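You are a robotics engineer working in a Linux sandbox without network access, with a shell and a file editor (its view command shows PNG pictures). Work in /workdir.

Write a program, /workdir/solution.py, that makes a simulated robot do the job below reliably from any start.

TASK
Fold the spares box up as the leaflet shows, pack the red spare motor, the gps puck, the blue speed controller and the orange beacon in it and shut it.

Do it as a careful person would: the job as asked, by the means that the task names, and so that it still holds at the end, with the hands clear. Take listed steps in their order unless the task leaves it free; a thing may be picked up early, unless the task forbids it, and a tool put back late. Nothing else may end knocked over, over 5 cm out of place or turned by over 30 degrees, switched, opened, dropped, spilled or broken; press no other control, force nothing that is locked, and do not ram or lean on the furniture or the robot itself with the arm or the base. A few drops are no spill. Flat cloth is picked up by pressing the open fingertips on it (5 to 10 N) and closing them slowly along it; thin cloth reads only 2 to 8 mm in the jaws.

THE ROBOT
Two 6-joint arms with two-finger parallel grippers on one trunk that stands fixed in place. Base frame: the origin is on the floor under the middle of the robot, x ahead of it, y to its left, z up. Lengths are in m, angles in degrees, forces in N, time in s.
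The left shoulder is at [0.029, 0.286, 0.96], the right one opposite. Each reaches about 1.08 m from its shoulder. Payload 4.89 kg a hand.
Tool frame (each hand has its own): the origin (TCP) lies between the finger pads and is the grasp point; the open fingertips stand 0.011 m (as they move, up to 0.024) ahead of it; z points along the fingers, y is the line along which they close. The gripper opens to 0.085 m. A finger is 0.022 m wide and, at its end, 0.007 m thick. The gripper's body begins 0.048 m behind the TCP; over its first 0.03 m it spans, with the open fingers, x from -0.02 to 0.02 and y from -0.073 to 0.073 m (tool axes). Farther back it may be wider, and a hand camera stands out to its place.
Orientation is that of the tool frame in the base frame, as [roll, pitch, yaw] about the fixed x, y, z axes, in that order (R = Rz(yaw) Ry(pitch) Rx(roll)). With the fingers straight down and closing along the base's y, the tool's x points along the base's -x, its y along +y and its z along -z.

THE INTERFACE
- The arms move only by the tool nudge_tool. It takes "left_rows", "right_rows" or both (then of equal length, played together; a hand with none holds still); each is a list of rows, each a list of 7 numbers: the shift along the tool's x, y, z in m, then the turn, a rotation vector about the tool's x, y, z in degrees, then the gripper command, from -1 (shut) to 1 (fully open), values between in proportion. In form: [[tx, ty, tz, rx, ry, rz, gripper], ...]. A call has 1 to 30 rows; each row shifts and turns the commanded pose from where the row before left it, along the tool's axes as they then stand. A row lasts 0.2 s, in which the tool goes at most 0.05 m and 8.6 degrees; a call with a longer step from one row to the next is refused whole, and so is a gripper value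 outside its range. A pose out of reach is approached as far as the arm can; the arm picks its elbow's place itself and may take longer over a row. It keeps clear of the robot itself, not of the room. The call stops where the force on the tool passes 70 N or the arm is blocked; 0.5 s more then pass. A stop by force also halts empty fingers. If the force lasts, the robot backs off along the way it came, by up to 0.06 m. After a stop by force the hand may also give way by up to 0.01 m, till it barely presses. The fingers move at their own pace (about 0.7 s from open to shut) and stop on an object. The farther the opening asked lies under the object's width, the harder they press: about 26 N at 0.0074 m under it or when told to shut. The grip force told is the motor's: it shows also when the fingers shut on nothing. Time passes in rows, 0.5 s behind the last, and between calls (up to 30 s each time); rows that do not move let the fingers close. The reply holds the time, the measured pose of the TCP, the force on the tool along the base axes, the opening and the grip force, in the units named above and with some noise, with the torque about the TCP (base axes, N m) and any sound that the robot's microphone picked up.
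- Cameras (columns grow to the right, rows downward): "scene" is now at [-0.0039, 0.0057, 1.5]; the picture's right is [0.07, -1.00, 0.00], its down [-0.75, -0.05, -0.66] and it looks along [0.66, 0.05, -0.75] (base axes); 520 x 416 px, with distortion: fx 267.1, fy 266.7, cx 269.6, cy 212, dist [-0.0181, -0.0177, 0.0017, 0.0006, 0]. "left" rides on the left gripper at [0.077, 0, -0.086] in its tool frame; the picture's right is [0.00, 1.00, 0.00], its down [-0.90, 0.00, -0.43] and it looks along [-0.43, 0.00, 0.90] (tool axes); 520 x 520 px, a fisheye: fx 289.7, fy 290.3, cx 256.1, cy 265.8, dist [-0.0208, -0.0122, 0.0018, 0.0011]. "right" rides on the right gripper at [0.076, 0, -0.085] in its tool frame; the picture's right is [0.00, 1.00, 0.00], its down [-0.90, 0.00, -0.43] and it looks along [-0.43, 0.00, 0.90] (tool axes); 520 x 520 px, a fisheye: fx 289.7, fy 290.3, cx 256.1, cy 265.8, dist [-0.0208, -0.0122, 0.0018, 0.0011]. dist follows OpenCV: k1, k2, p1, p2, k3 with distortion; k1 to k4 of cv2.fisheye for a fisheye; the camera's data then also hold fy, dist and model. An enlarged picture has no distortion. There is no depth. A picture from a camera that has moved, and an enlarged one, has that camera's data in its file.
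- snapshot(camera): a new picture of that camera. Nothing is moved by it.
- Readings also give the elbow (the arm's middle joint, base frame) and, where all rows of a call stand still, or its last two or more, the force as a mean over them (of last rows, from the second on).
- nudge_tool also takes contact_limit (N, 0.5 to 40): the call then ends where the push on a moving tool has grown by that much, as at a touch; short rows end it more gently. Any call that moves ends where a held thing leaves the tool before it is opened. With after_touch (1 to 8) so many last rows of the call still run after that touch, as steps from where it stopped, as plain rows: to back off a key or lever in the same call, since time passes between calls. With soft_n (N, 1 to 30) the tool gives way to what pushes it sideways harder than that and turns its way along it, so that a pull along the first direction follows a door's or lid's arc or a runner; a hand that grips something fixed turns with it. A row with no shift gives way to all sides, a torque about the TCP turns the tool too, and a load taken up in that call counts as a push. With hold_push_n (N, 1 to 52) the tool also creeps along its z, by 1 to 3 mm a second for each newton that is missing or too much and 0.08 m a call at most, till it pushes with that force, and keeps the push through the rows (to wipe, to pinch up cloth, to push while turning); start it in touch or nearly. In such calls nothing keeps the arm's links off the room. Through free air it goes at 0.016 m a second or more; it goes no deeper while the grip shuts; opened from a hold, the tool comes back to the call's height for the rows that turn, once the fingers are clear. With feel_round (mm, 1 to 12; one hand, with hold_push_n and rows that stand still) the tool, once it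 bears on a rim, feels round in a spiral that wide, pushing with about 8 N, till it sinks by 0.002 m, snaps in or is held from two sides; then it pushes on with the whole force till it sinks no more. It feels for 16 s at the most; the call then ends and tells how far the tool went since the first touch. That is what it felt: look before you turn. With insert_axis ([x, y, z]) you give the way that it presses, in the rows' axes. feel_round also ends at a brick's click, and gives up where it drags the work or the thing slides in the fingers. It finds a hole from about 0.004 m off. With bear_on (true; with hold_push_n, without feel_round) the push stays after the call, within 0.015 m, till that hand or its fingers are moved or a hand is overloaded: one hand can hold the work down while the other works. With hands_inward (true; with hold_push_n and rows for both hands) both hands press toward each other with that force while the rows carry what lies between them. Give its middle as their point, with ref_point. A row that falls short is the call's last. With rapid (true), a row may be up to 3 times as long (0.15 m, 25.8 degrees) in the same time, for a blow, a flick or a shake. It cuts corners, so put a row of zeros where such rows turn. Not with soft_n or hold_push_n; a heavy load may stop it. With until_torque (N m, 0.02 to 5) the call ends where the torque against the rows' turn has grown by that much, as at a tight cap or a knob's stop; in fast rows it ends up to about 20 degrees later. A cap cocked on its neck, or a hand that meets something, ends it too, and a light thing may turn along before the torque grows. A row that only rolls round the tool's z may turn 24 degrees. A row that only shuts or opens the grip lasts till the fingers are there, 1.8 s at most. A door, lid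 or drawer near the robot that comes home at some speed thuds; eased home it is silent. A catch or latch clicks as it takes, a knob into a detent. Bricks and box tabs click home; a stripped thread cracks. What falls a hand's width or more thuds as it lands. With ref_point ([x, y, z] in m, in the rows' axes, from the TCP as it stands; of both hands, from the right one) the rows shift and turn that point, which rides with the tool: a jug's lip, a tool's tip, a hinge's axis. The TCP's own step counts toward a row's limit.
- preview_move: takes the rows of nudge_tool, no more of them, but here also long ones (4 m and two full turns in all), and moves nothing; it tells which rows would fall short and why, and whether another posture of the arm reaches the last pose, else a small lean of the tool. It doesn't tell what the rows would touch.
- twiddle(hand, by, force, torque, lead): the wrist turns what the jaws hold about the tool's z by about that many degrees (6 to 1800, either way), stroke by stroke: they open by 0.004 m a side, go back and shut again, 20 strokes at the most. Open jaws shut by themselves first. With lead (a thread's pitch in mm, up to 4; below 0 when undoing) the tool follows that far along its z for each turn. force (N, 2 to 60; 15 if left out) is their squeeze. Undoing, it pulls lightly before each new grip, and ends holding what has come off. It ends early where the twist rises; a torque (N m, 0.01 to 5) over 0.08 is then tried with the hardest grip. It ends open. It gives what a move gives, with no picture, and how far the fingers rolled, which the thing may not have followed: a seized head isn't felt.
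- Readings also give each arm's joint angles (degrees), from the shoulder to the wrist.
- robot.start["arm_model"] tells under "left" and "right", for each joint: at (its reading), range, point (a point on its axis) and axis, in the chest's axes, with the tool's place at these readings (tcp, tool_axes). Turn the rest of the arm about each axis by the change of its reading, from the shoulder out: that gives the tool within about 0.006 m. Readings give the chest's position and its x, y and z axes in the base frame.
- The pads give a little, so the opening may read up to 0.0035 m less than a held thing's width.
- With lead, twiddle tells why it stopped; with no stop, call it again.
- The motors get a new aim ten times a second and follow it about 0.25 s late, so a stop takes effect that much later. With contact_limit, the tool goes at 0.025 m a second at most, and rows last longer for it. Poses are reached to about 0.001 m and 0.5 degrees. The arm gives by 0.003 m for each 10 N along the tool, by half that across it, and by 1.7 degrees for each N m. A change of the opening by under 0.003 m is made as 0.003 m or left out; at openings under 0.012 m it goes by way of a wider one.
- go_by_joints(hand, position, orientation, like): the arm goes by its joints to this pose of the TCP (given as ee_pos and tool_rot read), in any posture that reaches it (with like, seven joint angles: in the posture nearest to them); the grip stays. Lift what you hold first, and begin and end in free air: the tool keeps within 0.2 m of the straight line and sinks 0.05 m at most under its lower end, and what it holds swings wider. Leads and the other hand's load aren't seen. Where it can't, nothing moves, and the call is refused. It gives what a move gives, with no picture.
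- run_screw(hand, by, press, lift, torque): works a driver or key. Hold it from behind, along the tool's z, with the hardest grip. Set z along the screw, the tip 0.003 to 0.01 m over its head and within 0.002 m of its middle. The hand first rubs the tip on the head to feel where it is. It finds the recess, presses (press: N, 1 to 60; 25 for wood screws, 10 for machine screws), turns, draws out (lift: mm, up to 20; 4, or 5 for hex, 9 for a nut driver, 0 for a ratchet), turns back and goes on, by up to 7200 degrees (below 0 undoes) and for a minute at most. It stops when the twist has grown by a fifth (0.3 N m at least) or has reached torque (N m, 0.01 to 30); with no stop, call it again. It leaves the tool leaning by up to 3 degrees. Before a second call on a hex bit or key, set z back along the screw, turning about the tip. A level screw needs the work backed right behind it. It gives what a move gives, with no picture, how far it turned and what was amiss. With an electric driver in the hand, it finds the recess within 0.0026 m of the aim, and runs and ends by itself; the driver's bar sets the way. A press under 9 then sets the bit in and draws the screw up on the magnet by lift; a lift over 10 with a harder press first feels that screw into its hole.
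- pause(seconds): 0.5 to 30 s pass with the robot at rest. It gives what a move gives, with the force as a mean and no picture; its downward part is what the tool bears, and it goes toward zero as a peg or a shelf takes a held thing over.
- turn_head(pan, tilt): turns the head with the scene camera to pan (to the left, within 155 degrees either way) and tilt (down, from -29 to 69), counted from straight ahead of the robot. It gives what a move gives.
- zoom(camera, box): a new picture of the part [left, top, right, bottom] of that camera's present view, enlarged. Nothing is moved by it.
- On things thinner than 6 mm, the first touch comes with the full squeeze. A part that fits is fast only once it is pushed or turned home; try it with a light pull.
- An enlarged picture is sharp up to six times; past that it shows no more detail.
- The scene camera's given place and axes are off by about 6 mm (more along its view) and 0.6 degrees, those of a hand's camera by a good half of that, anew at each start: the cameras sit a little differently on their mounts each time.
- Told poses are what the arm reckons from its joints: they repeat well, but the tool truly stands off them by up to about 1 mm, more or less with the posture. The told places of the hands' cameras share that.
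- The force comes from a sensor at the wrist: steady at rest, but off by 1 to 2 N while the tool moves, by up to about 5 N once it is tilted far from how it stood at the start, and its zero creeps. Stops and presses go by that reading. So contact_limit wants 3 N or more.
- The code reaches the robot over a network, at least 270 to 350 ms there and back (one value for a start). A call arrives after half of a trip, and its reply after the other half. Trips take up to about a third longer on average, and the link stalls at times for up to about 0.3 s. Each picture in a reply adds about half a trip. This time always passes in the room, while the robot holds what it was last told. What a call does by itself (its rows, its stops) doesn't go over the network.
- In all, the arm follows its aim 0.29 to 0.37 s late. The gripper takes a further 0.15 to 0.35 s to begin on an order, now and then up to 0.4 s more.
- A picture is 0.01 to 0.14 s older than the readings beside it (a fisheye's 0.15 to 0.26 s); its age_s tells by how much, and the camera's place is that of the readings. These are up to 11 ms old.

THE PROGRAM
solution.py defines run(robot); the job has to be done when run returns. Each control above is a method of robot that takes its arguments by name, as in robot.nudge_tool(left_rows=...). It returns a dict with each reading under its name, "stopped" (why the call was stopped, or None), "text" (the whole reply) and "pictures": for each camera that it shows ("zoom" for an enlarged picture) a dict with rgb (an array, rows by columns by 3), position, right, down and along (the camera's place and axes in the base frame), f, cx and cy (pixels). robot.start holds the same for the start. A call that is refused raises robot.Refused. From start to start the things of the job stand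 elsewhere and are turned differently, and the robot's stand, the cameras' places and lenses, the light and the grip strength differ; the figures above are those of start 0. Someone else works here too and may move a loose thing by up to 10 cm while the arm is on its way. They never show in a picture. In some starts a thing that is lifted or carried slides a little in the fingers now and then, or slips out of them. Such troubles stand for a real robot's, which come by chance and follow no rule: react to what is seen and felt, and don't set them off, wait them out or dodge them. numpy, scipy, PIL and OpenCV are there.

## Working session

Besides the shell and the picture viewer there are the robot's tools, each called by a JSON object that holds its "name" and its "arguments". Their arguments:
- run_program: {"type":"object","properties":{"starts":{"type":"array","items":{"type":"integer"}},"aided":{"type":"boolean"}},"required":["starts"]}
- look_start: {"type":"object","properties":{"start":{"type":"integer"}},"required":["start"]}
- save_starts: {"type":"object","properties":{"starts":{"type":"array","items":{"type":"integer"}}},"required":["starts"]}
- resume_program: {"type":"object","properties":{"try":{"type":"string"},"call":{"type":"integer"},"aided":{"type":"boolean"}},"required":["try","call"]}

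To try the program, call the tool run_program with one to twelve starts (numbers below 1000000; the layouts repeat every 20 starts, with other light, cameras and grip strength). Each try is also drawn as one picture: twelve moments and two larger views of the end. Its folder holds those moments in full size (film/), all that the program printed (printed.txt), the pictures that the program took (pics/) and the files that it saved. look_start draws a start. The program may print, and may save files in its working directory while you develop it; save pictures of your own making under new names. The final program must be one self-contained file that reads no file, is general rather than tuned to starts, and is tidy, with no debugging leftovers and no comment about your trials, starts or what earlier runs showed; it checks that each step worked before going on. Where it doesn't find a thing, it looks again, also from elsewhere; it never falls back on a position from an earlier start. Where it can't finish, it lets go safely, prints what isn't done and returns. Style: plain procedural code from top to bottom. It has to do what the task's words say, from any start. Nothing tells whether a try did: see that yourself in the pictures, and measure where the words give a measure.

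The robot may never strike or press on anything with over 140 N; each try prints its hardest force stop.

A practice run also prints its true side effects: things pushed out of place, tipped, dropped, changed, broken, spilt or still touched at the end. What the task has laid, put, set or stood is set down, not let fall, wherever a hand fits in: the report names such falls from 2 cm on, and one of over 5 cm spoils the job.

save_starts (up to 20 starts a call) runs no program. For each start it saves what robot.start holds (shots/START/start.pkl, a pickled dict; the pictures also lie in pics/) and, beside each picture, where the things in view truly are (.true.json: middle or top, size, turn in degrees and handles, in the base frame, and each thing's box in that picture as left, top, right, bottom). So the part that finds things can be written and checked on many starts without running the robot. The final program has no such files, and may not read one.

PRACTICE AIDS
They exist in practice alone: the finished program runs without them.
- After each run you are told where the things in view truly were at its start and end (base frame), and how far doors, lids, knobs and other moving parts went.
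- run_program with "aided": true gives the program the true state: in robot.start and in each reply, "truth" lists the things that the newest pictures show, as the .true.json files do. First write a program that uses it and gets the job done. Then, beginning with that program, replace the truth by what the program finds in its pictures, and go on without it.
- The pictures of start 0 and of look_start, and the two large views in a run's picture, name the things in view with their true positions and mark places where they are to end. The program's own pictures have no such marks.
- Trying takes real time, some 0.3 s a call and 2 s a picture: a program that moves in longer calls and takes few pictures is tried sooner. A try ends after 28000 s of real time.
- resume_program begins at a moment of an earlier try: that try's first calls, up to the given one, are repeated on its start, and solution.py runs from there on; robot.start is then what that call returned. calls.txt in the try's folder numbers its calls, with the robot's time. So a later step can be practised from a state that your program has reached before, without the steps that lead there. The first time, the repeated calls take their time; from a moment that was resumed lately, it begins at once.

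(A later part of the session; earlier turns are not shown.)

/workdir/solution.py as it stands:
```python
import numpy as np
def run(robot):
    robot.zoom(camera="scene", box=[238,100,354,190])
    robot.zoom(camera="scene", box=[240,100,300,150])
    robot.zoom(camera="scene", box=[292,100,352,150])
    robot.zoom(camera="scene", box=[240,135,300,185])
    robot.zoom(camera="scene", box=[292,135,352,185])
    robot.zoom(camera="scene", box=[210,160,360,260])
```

View /workdir/pics/leaf.png

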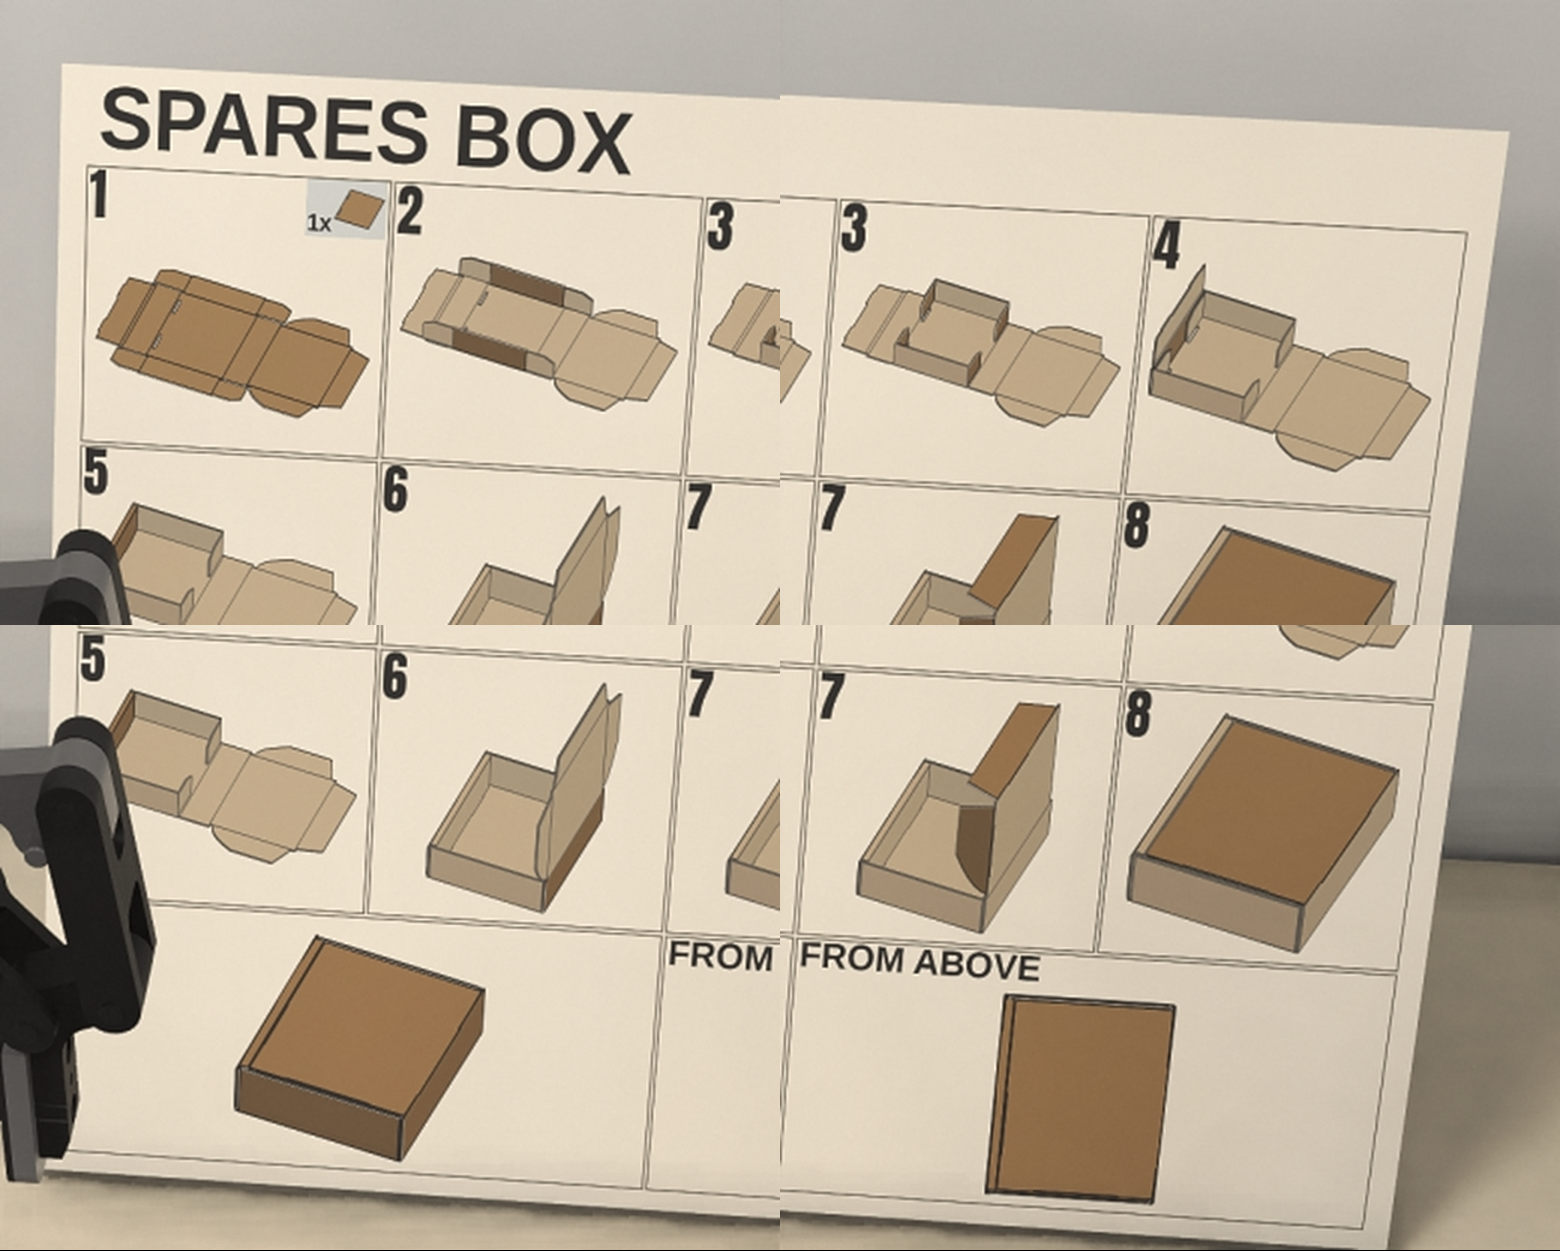

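View /workdir/runs/002_start0/pics/006_zoom.png

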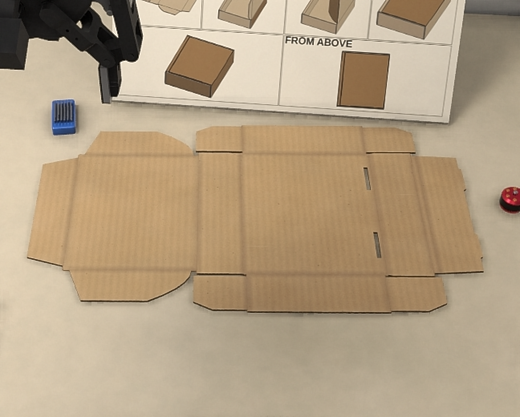

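View /workdir/runs/002_start0/film.png

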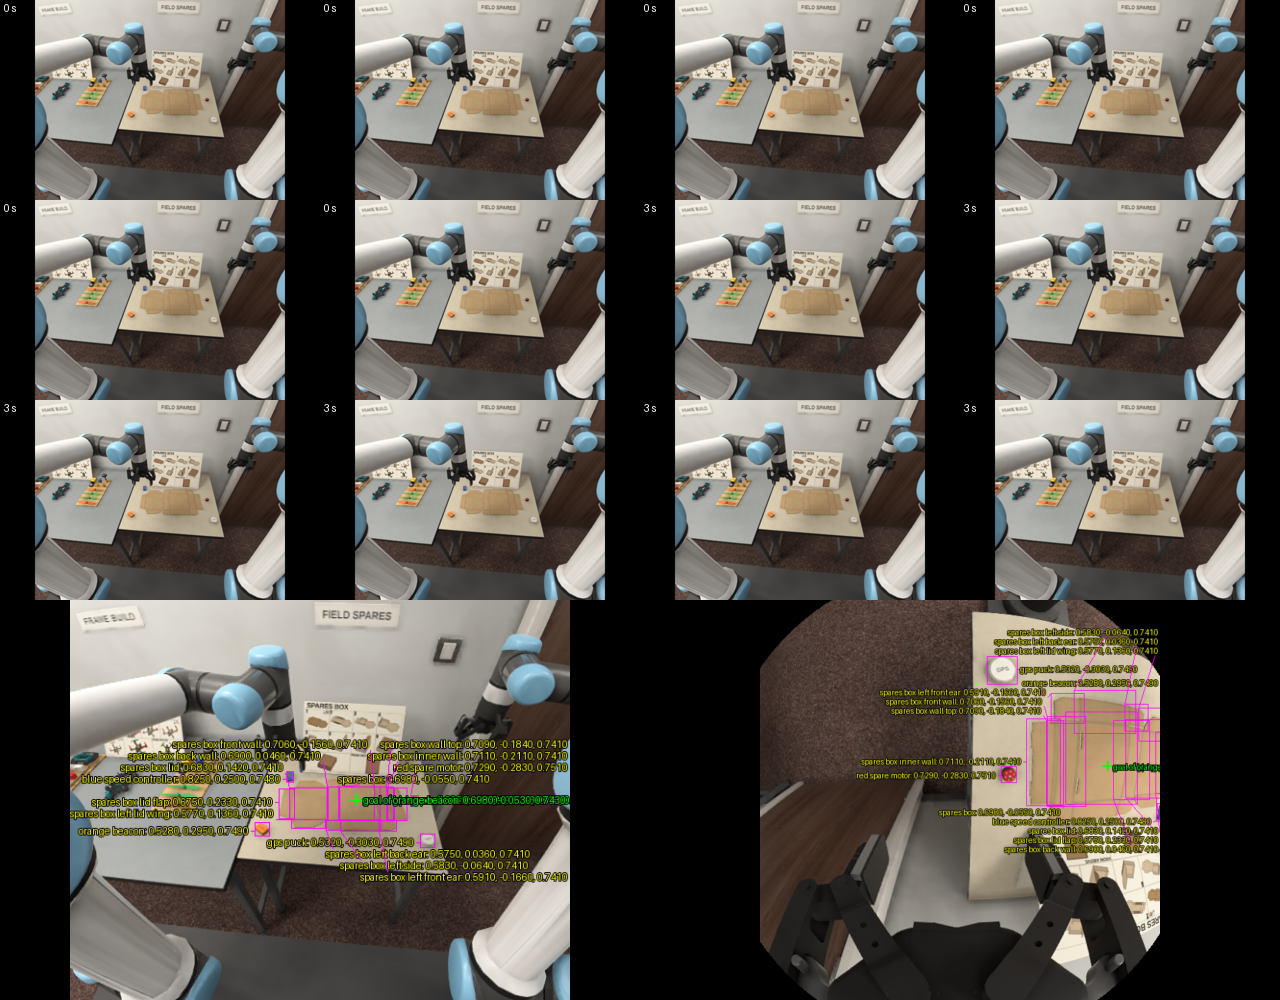

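```bash
cd /workdir; python3 -m pip list 2>/dev/null | head -40; python3 - <<'E'
import json,glob,pickle,numpy as np
from collections import defaultdict
acc=defaultdict(list)
for i in range(20):
    T={}
    for c in ['scene','left','right']:
        for t in json.load(open(f'/workdir/shots/{i}/pics/000_{c}.true.json'))['things']: T[t['name']]=t
    b=T['spares box']
    d=pickle.load(open(f'shots/{i}/start.pkl','rb'))
    c=np.array(b['centre'][:2])
    yaw=np.radians(b['yaw'])
    # refine yaw with the lid flap
    for n in ['spares box lid flap']:
        if n in T:
            v=np.array(T[n]['centre'][:2])-c; yaw=np.arctan2(v[1],v[0])-np.pi/2
    R=np.array([[np.cos(yaw),np.sin(yaw)],[-np.sin(yaw),np.cos(yaw)]])
    print(i,b['centre'],b['yaw'],[ (n[:3],t['centre'][:2]) for n,t in T.items() if not n.startswith('spares box')], 'chest',d['chest position'],d['left_ee_pos'],d['right_ee_pos'],d['head pan, tilt'])
    if 'spares box lid flap' not in T: continue
    for n,t in T.items():
        if n.startswith('spares box'):
            for k in ['centre','pivot','top']:
                if k in t: acc[n,k].append(R@(np.array(t[k][:2])-c))
            if 'handles' in t: acc[n,'handle'].append(R@(np.array(t['handles'][0][:2])-c))
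for k,v in sorted(acc.items()): print(k,len(v),np.round(np.mean(v,0)*1000,1),np.round(np.std(v,0)*1000,1))
E
```

```text
0 [0.698, -0.055, 0.741] 5.0 [('red', [0.729, -0.283]), ('gps', [0.532, -0.303]), ('blu', [0.825, 0.25]), ('ora', [0.528, 0.295])] chest [-0.0001, -0.0001, 0.96] [0.5334, 0.172, 1.0491] [0.6777, -0.3838, 1.0548] [4.0, 48.4]
1 [0.585, 0.008, 0.741] 31.0 [('red', [0.59, -0.287]), ('gps', [0.797, -0.193]), ('blu', [0.829, 0.245]), ('ora', [0.745, 0.293])] chest [0.0, -0.0001, 0.9599] [0.655, 0.3185, 1.0434] [0.6571, -0.2939, 1.0064] [2.1, 53.8]
2 [0.529, 0.071, 0.741] -176.0 [('red', [0.662, -0.229]), ('gps', [0.754, -0.094]), ('blu', [0.755, 0.121]), ('ora', [0.639, 0.31]), ('gps', [0.827, 0.667])] chest [0.0, 0.0001, 0.96] [0.6939, 0.3907, 1.0194] [0.6671, -0.2798, 0.9971] [4.3, 50.9]
3 [0.553, 0.031, 0.741] -164.0 [('red', [0.81, -0.299]), ('gps', [0.742, -0.266]), ('blu', [0.525, 0.279]), ('ora', [0.698, 0.242])] chest [-0.0001, -0.0, 0.9599] [0.4991, 0.255, 1.0557] [0.6138, -0.2005, 0.9718] [2.1, 44.9]
4 [0.529, 0.025, 0.741] 154.0 [('red', [0.584, -0.314]), ('gps', [0.725, -0.21]), ('blu', [0.5, 0.308]), ('ora', [0.652, 0.247]), ('box', [0.898, -0.114]), ('gps', [0.827, 0.567]), ('gol', [0.762, 0.565])] chest [0.0001, -0.0001, 0.96] [0.7021, 0.3087, 1.0393] [0.7087, -0.2524, 1.0102] [-4.7, 52.7]
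5 [0.529, 0.059, 0.741] -175.0 [('red', [0.683, -0.253]), ('gps', [0.581, -0.299]), ('blu', [0.661, 0.3]), ('ora', [0.711, 0.162]), ('box', [0.861, 0.118])] chest [0.0001, -0.0001, 0.9602] [0.6353, 0.2555, 0.9852] [0.5957, -0.2007, 1.0443] [-1.4, 52.3]
6 [0.461, -0.039, 0.741] 149.0 [('red', [0.598, -0.256]), ('gps', [0.732, -0.276]), ('blu', [0.605, 0.256]), ('ora', [0.663, 0.155]), ('box', [0.858, -0.014])] chest [0.0, -0.0, 0.9599] [0.6625, 0.1635, 0.9884] [0.5996, -0.3002, 0.9935] [-1.4, 53.3]
7 [0.55, 0.035, 0.741] 167.0 [('red', [0.388, -0.318]), ('gps', [0.617, -0.285]), ('blu', [0.422, 0.277]), ('ora', [0.578, 0.276]), ('box', [0.828, -0.039])] chest [-0.0, 0.0001, 0.9599] [0.506, 0.2408, 1.0461] [0.595, -0.195, 0.997] [3.3, 56.6]
8 [0.57, 0.116, 0.741] 8.0 [('red', [0.592, -0.108]), ('gps', [0.759, -0.136]), ('blu', [0.745, 0.323]), ('ora', [0.756, 0.1])] chest [0.0002, 0.0, 0.9599] [0.6713, 0.3884, 1.0112] [0.5348, -0.1686, 1.0323] [11.1, 49.7]
9 [0.491, -0.018, 0.741] -43.0 [('red', [0.483, -0.307]), ('gps', [0.632, -0.209]), ('blu', [0.404, 0.239]), ('ora', [0.576, 0.293]), ('box', [0.844, -0.089])] chest [-0.0001, 0.0002, 0.9599] [0.7104, 0.2741, 0.9872] [0.6904, -0.235, 1.0095] [-6.0, 56.3]
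10 [0.6, 0.118, 0.741] -166.0 [('red', [0.47, -0.177]), ('gps', [0.548, -0.283]), ('blu', [0.792, 0.065]), ('ora', [0.722, 0.331]), ('gps', [0.877, 0.617]), ('gol', [0.812, 0.615])] chest [0.0, -0.0, 0.9602] [0.702, 0.3901, 1.0097] [0.6195, -0.3019, 1.0155] [-1.7, 50.0]
11 [0.499, 0.129, 0.741] 162.0 [('red', [0.45, -0.218]), ('gps', [0.676, -0.16]), ('blu', [0.567, 0.379]), ('ora', [0.707, 0.331])] chest [0.0, 0.0001, 0.96] [0.5188, 0.3967, 1.0082] [0.5529, -0.0912, 1.055] [4.3, 53.0]
12 [0.529, 0.009, 0.741] 151.0 [('red', [0.711, -0.118]), ('gps', [0.68, -0.202]), ('blu', [0.635, 0.275]), ('ora', [0.721, 0.15]), ('box', [0.878, -0.114]), ('gps', [0.827, 0.617]), ('gol', [0.762, 0.615])] chest [-0.0, -0.0, 0.96] [0.6732, 0.3841, 1.0575] [0.6061, -0.2635, 0.9937] [2.6, 52.6]
13 [0.471, -0.061, 0.741] 152.0 [('red', [0.615, -0.274]), ('gps', [0.662, -0.348]), ('blu', [0.458, 0.191]), ('ora', [0.543, 0.186]), ('box', [0.812, -0.006])] chest [-0.0001, -0.0, 0.96] [0.5486, 0.1162, 1.0004] [0.6954, -0.3369, 1.0583] [-4.5, 55.1]
14 [0.47, 0.108, 0.741] -164.0 [('red', [0.415, -0.203]), ('gps', [0.704, -0.019]), ('blu', [0.432, 0.338]), ('ora', [0.587, 0.344]), ('box', [0.868, -0.02])] chest [0.0, -0.0001, 0.9599] [0.6235, 0.4052, 1.0373] [0.5829, -0.1311, 0.9717] [1.9, 54.1]
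15 [0.502, -0.008, 0.741] 151.0 [('red', [0.713, -0.204]), ('gps', [0.638, -0.186]), ('blu', [0.683, 0.219]), ('ora', [0.708, 0.128])] chest [0.0001, 0.0, 0.9601] [0.537, 0.1614, 0.9981] [0.5311, -0.1773, 1.0771] [-4.6, 46.5]
16 [0.478, -0.025, 0.741] -171.0 [('red', [0.672, -0.267]), ('gps', [0.781, -0.37]), ('blu', [0.699, 0.09]), ('ora', [0.695, -0.042]), ('lig', [0.986, -0.45])] chest [0.0002, -0.0001, 0.9599] [0.5465, 0.1258, 1.0737] [0.6603, -0.3803, 1.023] [-13.8, 52.4]
17 [0.498, 0.089, 0.741] -166.0 [('red', [0.705, -0.241]), ('gps', [0.762, -0.132]), ('blu', [0.546, 0.338]), ('ora', [0.667, 0.279])] chest [0.0, -0.0, 0.9599] [0.623, 0.3595, 1.0025] [0.5816, -0.2022, 1.0686] [11.5, 50.7]
18 [0.47, -0.013, 0.741] 156.0 [('red', [0.388, -0.366]), ('gps', [0.576, -0.315]), ('blu', [0.61, 0.181]), ('ora', [0.388, 0.194]), ('box', [0.832, -0.084])] chest [0.0002, 0.0, 0.96] [0.5681, 0.171, 0.9963] [0.6251, -0.4261, 1.0329] [-12.1, 57.2]
19 [0.555, 0.049, 0.741] 159.0 [('red', [0.76, -0.301]), ('gps', [0.498, -0.318]), ('blu', [0.767, 0.253]), ('ora', [0.664, 0.276])] chest [0.0, 0.0, 0.9599] [0.6496, 0.34, 0.9762] [0.5835, -0.2102, 1.047] [-5.5, 51.2]
('spares box', 'centre') 15 [0. 0.] [0. 0.]
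('spares box back wall', 'centre') 11 [1.000e-01 1.012e+02] [0.2 0.3]
('spares box back wall', 'pivot') 11 [-0.  76.7] [0.2 0.4]
('spares box front wall', 'centre') 10 [  -0.3 -101.3] [0.5 0.4]
('spares box front wall', 'pivot') 10 [ -0.2 -76.7] [0.6 0.4]
('spares box inner wall', 'centre') 12 [  -0.3 -156.6] [0.5 0.2]
('spares box inner wall', 'handle') 12 [  -0.2 -172.9] [0.6 0.3]
('spares box inner wall', 'pivot') 12 [  -0.3 -132.5] [0.7 0.4]
('spares box inside', 'top') 15 [-0.   1.6] [0.5 0.4]
('spares box left back ear', 'centre') 9 [-115.7  100.9] [0.3 0.3]
('spares box left back ear', 'handle') 9 [-105.9  121.9] [0.3 0.4]
('spares box left back ear', 'pivot') 9 [-116.6   73.3] [0.4 0.4]
('spares box left front ear', 'centre') 11 [-116.2 -102.3] [0.6 0.4]
('spares box left front ear', 'handle') 11 [-106.4 -125. ] [0.7 0.3]
('spares box left front ear', 'pivot') 11 [-116.8  -73.1] [0.6 0.5]
('spares box left lid wing', 'centre') 13 [-105.5  200.3] [0.4 0.4]
('spares box left lid wing', 'handle') 13 [-119.8  211.8] [0.4 0.3]
('spares box left lid wing', 'pivot') 13 [-86.9 197.4] [0.3 0.5]
('spares box left side', 'centre') 7 [-116.    0.] [0.5 0.3]
('spares box left side', 'pivot') 7 [-91.4   0.1] [0.5 0.3]
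('spares box lid', 'centre') 15 [1.000e-01 1.972e+02] [0.4 0.4]
('spares box lid', 'pivot') 15 [  0.  125.6] [0.3 0.3]
('spares box lid flap', 'centre') 15 [  0.  288.8] [0.  0.2]
('spares box lid flap', 'handle') 15 [3.000e-01 3.014e+02] [0.4 0.3]
('spares box lid flap', 'pivot') 15 [  0.3 268.7] [0.3 0.4]
('spares box right back ear', 'centre') 5 [116.2 100.4] [0.3 0.4]
('spares box right back ear', 'handle') 5 [111.8 121.4] [0.3 0.5]
('spares box right back ear', 'pivot') 5 [116.6  73. ] [0.3 0.5]
('spares box right front ear', 'centre') 6 [ 116.3 -102.4] [0.4 0.2]
('spares box right front ear', 'handle') 6 [ 111.5 -125.4] [0.4 0.4]
('spares box right front ear', 'pivot') 6 [116.7 -73.4] [0.5 0.2]
('spares box right lid wing', 'centre') 11 [105.8 200.3] [0.3 0.3]
('spares box right lid wing', 'handle') 11 [120.1 211.4] [0.3 0.3]
('spares box right lid wing', 'pivot') 11 [ 87.1 197.4] [0.3 0.4]
('spares box right side', 'centre') 2 [116.1  -0.2] [0.  0.1]
('spares box right side', 'pivot') 2 [91.6  0.1] [0.3 0.2]
('spares box wall top', 'centre') 12 [-1.000e-01 -1.291e+02] [0.7 0.5]
('spares box wall top', 'pivot') 12 [  -0.2 -125.7] [0.5 0.3]
```

```bash
mkdir -p /workdir/dev; cd /workdir; cat > dev/lib0.py <<'E'
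import numpy as np, time
from scipy.spatial.transform import Rotation as Rot
S={}
def note(r):
    S['r']=r; return r
def meas(h,r=None):
    r=r or S['r']
    return np.array(r[h+'_ee_pos'],float), Rot.from_euler('xyz',r[h+'_tool_rot'],degrees=True).as_matrix()
def tool(z,x):
    z=np.array(z,float); z/=np.linalg.norm(z); x=np.array(x,float); x=x-z*(x@z); x/=np.linalg.norm(x)
    return np.column_stack([x,np.cross(z,x),z])
def seg(a,b,step=0.04,turn=8.0,n=None):
    (p0,R0),(p1,R1)=a,b
    v=Rot.from_matrix(R0.T@R1).as_rotvec()
    n=n or max(1,int(np.ceil(max(np.linalg.norm(p1-p0)/step,np.degrees(np.linalg.norm(v))/turn))))
    return [(p0+(p1-p0)*k/n,R0@Rot.from_rotvec(v*k/n).as_matrix()) for k in range(1,n+1)]
def rows(a,path,g):
    out=[]
    for b in path:
        out.append([*map(float,a[1].T@(b[0]-a[0])),*map(float,Rot.from_matrix(a[1].T@b[1]).as_rotvec(degrees=True)),float(g)]); a=b
    return out
def show(tag,h):
    r=S['r']; print(tag,'t',r['t'],h,r[h+'_ee_pos'],r[h+'_tool_rot'],'F',r[h+'_contact_force'],'T',r[h+'_torque'],'w',r[h+'_gripper_width'],'stop',r['stopped'],list(r['pictures']))
def go(robot,h,p,R,g,step=0.04,**kw):
    a=meas(h); rr=rows(a,seg(a,(np.array(p,float),R),step),g)
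    for i in range(0,len(rr),30): note(robot.nudge_tool(**{h+'_rows':rr[i:i+30]},**kw))
    show('go',h)
E
cat dev/lib0.py > solution.py; cat >> solution.py <<'E'
def run(robot):
    note(robot.start)
    print([x for x in dir(robot) if not x.startswith('_')])
    c=np.array([0.529,0.071,0.74])
    t=np.radians(25.5)
    R=tool([-np.sin(t),0,-np.cos(t)],[-1,0,0])
    cam=np.array([0.077,0,-0.086])
    go(robot,'right',[0.6,-0.45,1.05],meas('right')[1],1)
    for y in (0.17,0.05,-0.08):
        go(robot,'left',np.array([0.52,y,1.0])-R@cam,R,1)
        print(S['r']['text'])
        robot.snapshot(camera='left')
        robot.zoom(camera='left',box=[100,70,410,380])
    go(robot,'left',[0.5,0.0,0.95],tool([0,0,-1],[-1,0,0]),-1)
    note(robot.nudge_tool(left_rows=[[0,0,0,0,0,0,-1]])); show('shut','left')
    robot.snapshot(camera='left')
    robot.snapshot(camera='scene')
    robot.zoom(camera='scene',box=[230,90,350,210])
    go(robot,'left',[0.5,0.0,0.79],tool([0,0,-1],[-1,0,0]),-1)
    go(robot,'left',[0.5,0.0,0.75],tool([0,0,-1],[-1,0,0]),-1,step=0.002,contact_limit=4)
    print(S['r']['text'])
    note(robot.nudge_tool(left_rows=[[0,0,0,0,0,0,-1]]*3)); show('still','left')
    note(robot.nudge_tool(left_rows=[[0,0,0.002,0,0,0,-1]]+[[0,0,0,0,0,0,-1]]*3)); show('2mm','left')
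    note(robot.nudge_tool(left_rows=[[0,0,0.002,0,0,0,-1]]+[[0,0,0,0,0,0,-1]]*3)); show('2mm','left')
    note(robot.nudge_tool(left_rows=[[0,0,0,0,0,0,-1]]*3)); show('still','left')
    note(robot.nudge_tool(left_rows=[[0,0,0,0,0,0,-1]]*3)); show('still','left')
    note(robot.nudge_tool(left_rows=[[0,0,-0.02,0,0,0,-1]]+[[0,0,0,0,0,0,-1]]*3)); show('up20','left')
    print(S['r']['text'])
E
```

```text
(no output)
```

{"name": "run_program", "arguments": {"starts": [2]}}

```text
start 2: the program ran to its end; ended at 31 s after 23 calls; force stops 0; side effects: none; picture: runs/003_start2/film.png
truly, at the start (base frame, m): spares box middle [0.529, 0.071, 0.741], turned -176.0 degrees; red spare motor middle [0.662, -0.229, 0.751], turned 39.0 degrees; spares box inside top [0.529, 0.069, 0.743], turned -176.0 degrees; gps puck middle [0.754, -0.094, 0.749], turned -155.0 degrees; blue speed controller middle [0.755, 0.121, 0.748], turned 7.0 degrees; orange beacon middle [0.639, 0.31, 0.749], turned -103.0 degrees; spares box lid flap middle [0.548, -0.217, 0.741], turned to 0.0 degrees (shut 90.0, open 0.0); spares box left lid wing middle [0.647, -0.122, 0.741], turned to 0.0 degrees (shut 90.0, open 0.0); spares box lid middle [0.542, -0.126, 0.741], turned to 0.0 degrees (shut 90.0, open 0.0); spares box left front ear middle [0.638, 0.18, 0.741], turned to -0.0 degrees (shut 90.0, open 0.0); spares box left back ear middle [0.651, -0.022, 0.741], turned to 0.0 degrees (shut 90.0, open 0.0); gps mast middle [0.827, 0.667, 0.79], turned 90.0 degrees; spares box inner wall middle [0.519, 0.227, 0.741], turned to 0.0 degrees (shut 90.0, open 0.0); spares box right lid wing middle [0.436, -0.136, 0.741], turned to 0.0 degrees (shut 90.0, open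 0.0); spares box wall top middle [0.521, 0.2, 0.741], turned to -0.0 degrees (shut 90.0, open 0.0); spares box back wall middle [0.536, -0.03, 0.741], turned to -0.0 degrees (shut 90.0, open 0.0)
truly, at the end (base frame, m): spares box middle [0.529, 0.071, 0.742], turned -176.0 degrees; red spare motor middle [0.662, -0.229, 0.751], turned 39.0 degrees; spares box inside top [0.529, 0.069, 0.743], turned -176.0 degrees; gps puck middle [0.754, -0.094, 0.749], turned -155.0 degrees; blue speed controller middle [0.755, 0.121, 0.748], turned 7.0 degrees; orange beacon middle [0.639, 0.31, 0.749], turned -103.0 degrees; spares box back wall middle [0.536, -0.03, 0.742], turned to 0.0 degrees (shut 90.0, open 0.0); spares box right back ear middle [0.42, -0.037, 0.742], turned to 0.0 degrees (shut 90.0, open 0.0); spares box right side middle [0.413, 0.063, 0.742], turned to 0.0 degrees (shut 90.0, open 0.0); spares box lid middle [0.542, -0.126, 0.742], turned to -0.0 degrees (shut 90.0, open 0.0); spares box right lid wing middle [0.436, -0.136, 0.742], turned to 0.0 degrees (shut 90.0, open 0.0); spares box left back ear middle [0.651, -0.022, 0.742], turned to 0.0 degrees (shut 90.0, open 0.0); spares box left side middle [0.645, 0.078, 0.742], turned to 0.0 degrees (shut 90.0, open 0.0); spares box front wall middle [0.523, 0.172, 0.742], turned to -0.0 degrees (shut 90.0, open 0.0); spares box right front ear middle [0.407, 0.166, 0.742], turned to -0.0 degrees (shut 90.0, open 0.0); spares box left lid wing middle [0.647, -0.122, 0.742], turned to -0.0 degrees (shut 90.0, open 0.0)
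truly, parts that move: spares box lid flap turns from 90 (shut) to 0 (open) degrees: 0 at the start, 0 to 0 on the way, 0 at the end; spares box left lid wing turns from 90 (shut) to 0 (open) degrees: 0 at the start, 0 to 0 on the way, -0 at the end; spares box lid turns from 90 (shut) to 0 (open) degrees: 0 at the start, 0 to 0 on the way, -0 at the end; spares box left front ear turns from 90 (shut) to 0 (open) degrees: -0 at the start, -0 to -0 on the way, -0 at the end; spares box left back ear turns from 90 (shut) to 0 (open) degrees: 0 at the start, 0 to 0 on the way, 0 at the end; spares box inner wall turns from 90 (shut) to 0 (open) degrees: 0 at the start, 0 to 0 on the way, 0 at the end; spares box right lid wing turns from 90 (shut) to 0 (open) degrees: 0 at the start, 0 to 0 on the way, 0 at the end; spares box wall top turns from 90 (shut) to 0 (open) degrees: -0 at the start, -0 to -0 on the way, -0 at the end

left_contact_force: [0.1, -0.5, 1.4]
left_torque: [0.07, 0.0, -0.02]
left_gripper_width: 0.0
left_gripper_force: 16.2
left_joint angles: [30.9, 34.6, 0.0, 105.5, 140.2, 89.8, 31.0]
left_elbow: [0.264, 0.29, 1.31]
right_ee_pos: [0.6002, -0.4497, 1.0504]
right_tool_rot: [-180.0, 0.0, 180.0]
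right_contact_force: [-0.4, -0.4, -0.6]
right_torque: [0.06, -0.07, -0.01]
right_gripper_width: 0.0853
right_gripper_force: 0.1
right_joint angles: [-17.5, 5.8, 0.0, 97.6, 103.3, 90.0, -17.5]
right_elbow: [0.103, -0.426, 1.3829]
left joints allow a turn about the tool's z of: [200.0, -140.0]
chest position: [0.0, 0.0001, 0.96]
chest axes: [[1.0, 0.0, 0.0], [0.0, 1.0, 0.0], [0.0, 0.0, 1.0]]
head pan, tilt: [4.3, 50.9]
stopped in row 15 (left hand): the force on the tool changed by as much as was asked; the commanded pose now lies on the row's line, as far along as the tool got
still t 22.8 left [0.4996, -0.0003, 0.7668] [-179.8, -0.1, -179.9] F [0.0, -0.7, 1.1] T [0.1, 0.0, -0.02] w 0.0 stop None []
2mm t 24.5 left [0.4996, -0.0003, 0.7667] [-179.8, 0.0, -179.9] F [-0.9, 0.0, 5.4] T [0.13, 0.02, 0.0] w 0.0 stop None []
2mm t 26.2 left [0.4996, -0.0003, 0.7666] [-179.8, 0.0, -179.9] F [-1.9, 0.9, 10.1] T [0.14, 0.09, -0.02] w 0.0 stop None []
still t 27.8 left [0.4996, -0.0003, 0.7666] [-179.8, 0.0, -179.9] F [-2.2, 1.1, 10.0] T [0.12, 0.05, 0.0] w 0.0 stop None []
still t 29.3 left [0.4996, -0.0003, 0.7666] [-179.8, 0.0, -179.9] F [-2.2, 1.0, 10.1] T [0.13, 0.03, -0.01] w 0.0 stop None []
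up20 t 31.0 left [0.4996, -0.0001, 0.7825] [-179.8, -0.1, -179.9] F [0.4, 0.1, 0.5] T [-0.04, 0.03, -0.01] w 0.0 stop None []
t: 31.0
left_ee_pos: [0.4996, -0.0001, 0.7825]
left_tool_rot: [-179.8, -0.1, -179.9]
left_contact_force: [0.4, 0.1, 0.5]
left_mean force: [0.15, 0.18, 0.79]
left_torque: [-0.04, 0.03, -0.01]
left_gripper_width: 0.0
left_gripper_force: 21.4
left_joint angles: [30.9, 33.0, 0.0, 105.2, 138.3, 89.8, 31.0]
left_elbow: [0.2551, 0.2949, 1.317]
right_ee_pos: [0.6002, -0.4497, 1.0503]
right_tool_rot: [-180.0, 0.0, 180.0]
right_contact_force: [-0.2, 0.2, -0.7]
right_mean force: [-0.14, 0.04, -0.46]
right_torque: [-0.05, -0.02, -0.01]
right_gripper_width: 0.0853
right_gripper_force: 0.2
right_joint angles: [-17.5, 5.8, 0.0, 97.6, 103.3, 90.0, -17.5]
right_elbow: [0.103, -0.426, 1.3829]
left joints allow a turn about the tool's z of: [200.0, -140.0]
chest position: [0.0, 0.0001, 0.96]
chest axes: [[1.0, 0.0, 0.0], [0.0, 1.0, 0.0], [0.0, 0.0, 1.0]]
head pan, tilt: [4.3, 50.9]
```

```bash
cd /workdir; cat > dev/mont.py <<'E'
import sys,glob
from PIL import Image, ImageDraw
def mont(files,out,cols=3,size=520):
    rows=(len(files)+cols-1)//cols
    ims=[Image.open(f).convert('RGB') for f in files]
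    h=max(int(i.size[1]*size/i.size[0]) for i in ims)
    W=Image.new('RGB',(cols*size,rows*h))
    for k,(f,im) in enumerate(zip(files,ims)):
        im=im.resize((size,int(im.size[1]*size/im.size[0])),Image.LANCZOS)
        ImageDraw.Draw(im).text((3,3),f.split('/')[-1],fill=(255,255,0))
        W.paste(im,((k%cols)*size,(k//cols)*h))
    W.save(out)
if __name__=='__main__':
    cols=int(sys.argv[1]); size=int(sys.argv[2]); mont(sys.argv[3:],'/workdir/pics/m.png',cols,size)
E
grep -E "^(go|shut|\[)" runs/003_start2/printed.txt; cat runs/003_start2/calls.txt | tr '\n' ';'; ls runs/003_start2/pics runs/003_start2/film; python3 dev/mont.py 3 520 $(ls runs/003_start2/pics/*.png | tail -n +4)
```

```text
['Refused', 'start']
go t 2.0 right [0.6002, -0.4498, 1.0503] [179.9, 0.1, 180.0] F [-0.1, 0.3, -1.2] T [-0.05, -0.02, 0.0] w 0.0853 stop None []
go t 4.5 left [0.5519, 0.1707, 0.8892] [-179.9, -25.4, 179.9] F [0.1, 0.1, 0.9] T [-0.02, -0.12, 0.03] w 0.0853 stop None []
go t 7.2 left [0.5524, 0.0499, 0.889] [-179.9, -25.5, 179.9] F [-0.1, -0.1, 0.8] T [0.0, -0.12, 0.0] w 0.0853 stop None []
go t 10.0 left [0.5525, -0.0803, 0.8886] [-179.9, -25.5, 179.9] F [0.2, 0.1, 1.5] T [0.0, -0.11, 0.01] w 0.0853 stop None []
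go t 12.9 left [0.4998, -0.0004, 0.9512] [179.8, 0.0, -179.9] F [-0.1, -0.3, 0.5] T [0.03, -0.04, 0.01] w 0.0 stop None []
shut t 14.0 left [0.5, -0.0004, 0.9511] [179.8, 0.0, -179.9] F [0.1, -0.2, 0.4] T [0.02, -0.02, 0.0] w 0.0 stop None []
go t 17.5 left [0.4996, -0.0001, 0.7902] [179.7, -0.1, -179.9] F [-0.1, -0.3, 0.6] T [0.01, -0.01, 0.0] w 0.0 stop None []
go t 21.3 left [0.4996, -0.0002, 0.7668] [-179.8, -0.1, -179.9] F [0.1, -0.5, 1.4] T [0.07, 0.0, -0.02] w 0.0 stop stopped in row 15 (left hand): the force on the tool changed by as much as was asked; the commanded pose now lies on the row's line, as far along as the tool got []
1 2.0 s nudge_tool;2 4.5 s nudge_tool;3 4.8 s snapshot;4 5.3 s zoom;5 7.2 s nudge_tool;6 7.5 s snapshot;7 8.0 s zoom;8 10.0 s nudge_tool;9 10.3 s snapshot;10 10.8 s zoom;11 12.9 s nudge_tool;12 14.0 s nudge_tool;13 14.4 s snapshot;14 14.9 s snapshot;15 15.4 s zoom;16 17.5 s nudge_tool;17 21.3 s nudge_tool;18 22.8 s nudge_tool;19 24.5 s nudge_tool;20 26.2 s nudge_tool;21 27.8 s nudge_tool;22 29.3 s nudge_tool;23 31.0 s nudge_tool;runs/003_start2/film:
00_0s.png
01_5s.png
02_5s.png
03_11s.png
04_11s.png
05_15s.png
06_15s.png
07_21s.png
08_21s.png
09_28s.png
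10_28s.png
11_31s.png

runs/003_start2/pics:
000_left.json
000_left.png
000_right.json
000_right.png
000_scene.json
000_scene.png
003_left.json
003_left.png
004_zoom.json
004_zoom.png
007_left.json
007_left.png
008_zoom.json
008_zoom.png
010_left.json
010_left.png
011_zoom.json
011_zoom.png
015_left.json
015_left.png
016_scene.json
016_scene.png
017_zoom.json
017_zoom.png
```

View /workdir/pics/m.png

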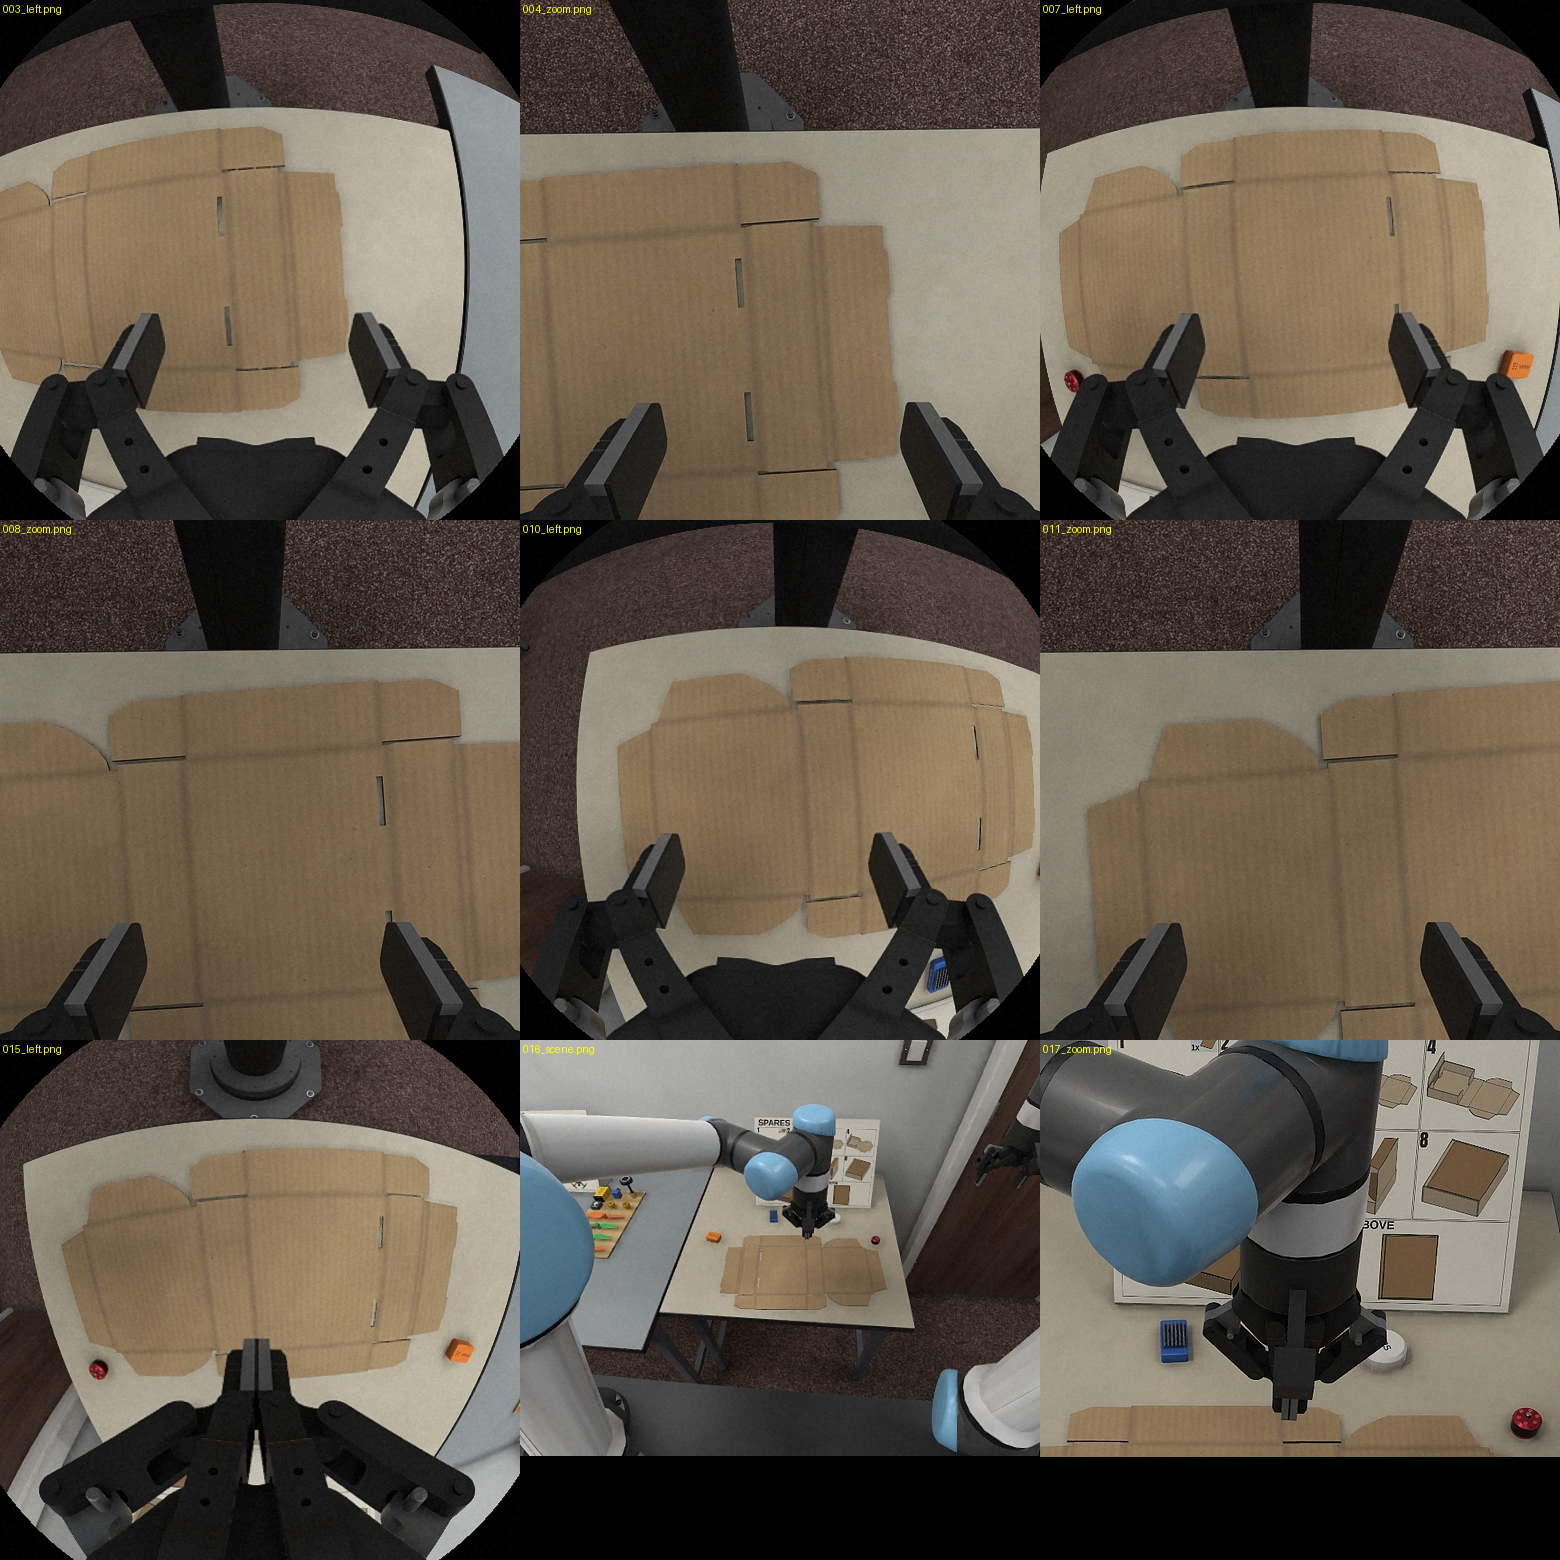

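```bash
cd /workdir; cat > dev/vis0.py <<'E'
import numpy as np, json, cv2
from PIL import Image
def load(f):
    d=json.load(open(f.replace('.png','.json')))
    d={k:(np.array(v) if isinstance(v,list) else v) for k,v in d.items()}
    d['rgb']=np.array(Image.open(f).convert('RGB')); return d
def project(pic,P):
    q=np.asarray(P,float)-pic['position']
    x,y,z=q@pic['right'],q@pic['down'],q@pic['along']
    m=pic.get('model'); f=pic['f']; fy=pic.get('fy',f)
    if m=='fisheye':
        k=pic['dist']; r=np.hypot(x,y)+1e-12; t=np.arctan2(r,z)
        s=t*(1+k[0]*t**2+k[1]*t**4+k[2]*t**6+k[3]*t**8)/r
        u,v=x*s,y*s
    else:
        u,v=x/z,y/z
        if m=='radial':
            k=pic['dist']; r2=u*u+v*v; s=1+k[0]*r2+k[1]*r2**2+k[4]*r2**3
            u,v=u*s+2*k[2]*u*v+k[3]*(r2+2*u*u),v*s+k[2]*(r2+2*v*v)+2*k[3]*u*v
    return np.stack([f*u+pic['cx'],fy*v+pic['cy']],-1)
def ortho(pic,c,yaw,xr,yr,res,z):
    X,Y=np.meshgrid(np.arange(xr[0],xr[1],res),np.arange(yr[0],yr[1],res),indexing='ij')
    cs,sn=np.cos(yaw),np.sin(yaw)
    P=np.stack([c[0]+cs*X-sn*Y,c[1]+sn*X+cs*Y,np.full_like(X,z)],-1)
    uv=project(pic,P).astype(np.float32)
    return cv2.remap(pic['rgb'],uv[...,0],uv[...,1],cv2.INTER_CUBIC)
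E
python3 - <<'E'
import sys; sys.path.insert(0,'dev')
from vis0 import *
res=0.0003
out=[]
for f,yr in (('004_zoom',(-0.2,0.05)),('011_zoom',(0.06,0.31))):
    p=load(f'runs/003_start2/pics/{f}.png')
    im=ortho(p,(0.529,0.071),np.radians(-176.2),(-0.15,0.15),(yr[0],yr[1]+0.01),res,0.743)
    im=cv2.convertScaleAbs(im,alpha=1.8,beta=-70)
    for y in np.arange(yr[0],yr[1]+0.011,0.01):
        j=int(round((y-yr[0])/res)); 
        for x in np.arange(-0.15,0.15,0.01):
            i=int(round((x+0.15)/res)); cv2.circle(im,(j,i),1,(0,0,255),-1)
        cv2.putText(im,str(int(round(y*100))),(j-8,12),0,0.35,(0,0,255))
    for x in np.arange(-0.15,0.15,0.01): cv2.putText(im,str(int(round(x*100))),(0,int((x+0.15)/res)+4),0,0.35,(0,0,255))
    out.append(im[:, :866])
Image.fromarray(np.hstack(out)).save('pics/m.png')
E
```

```text
(no output)
```

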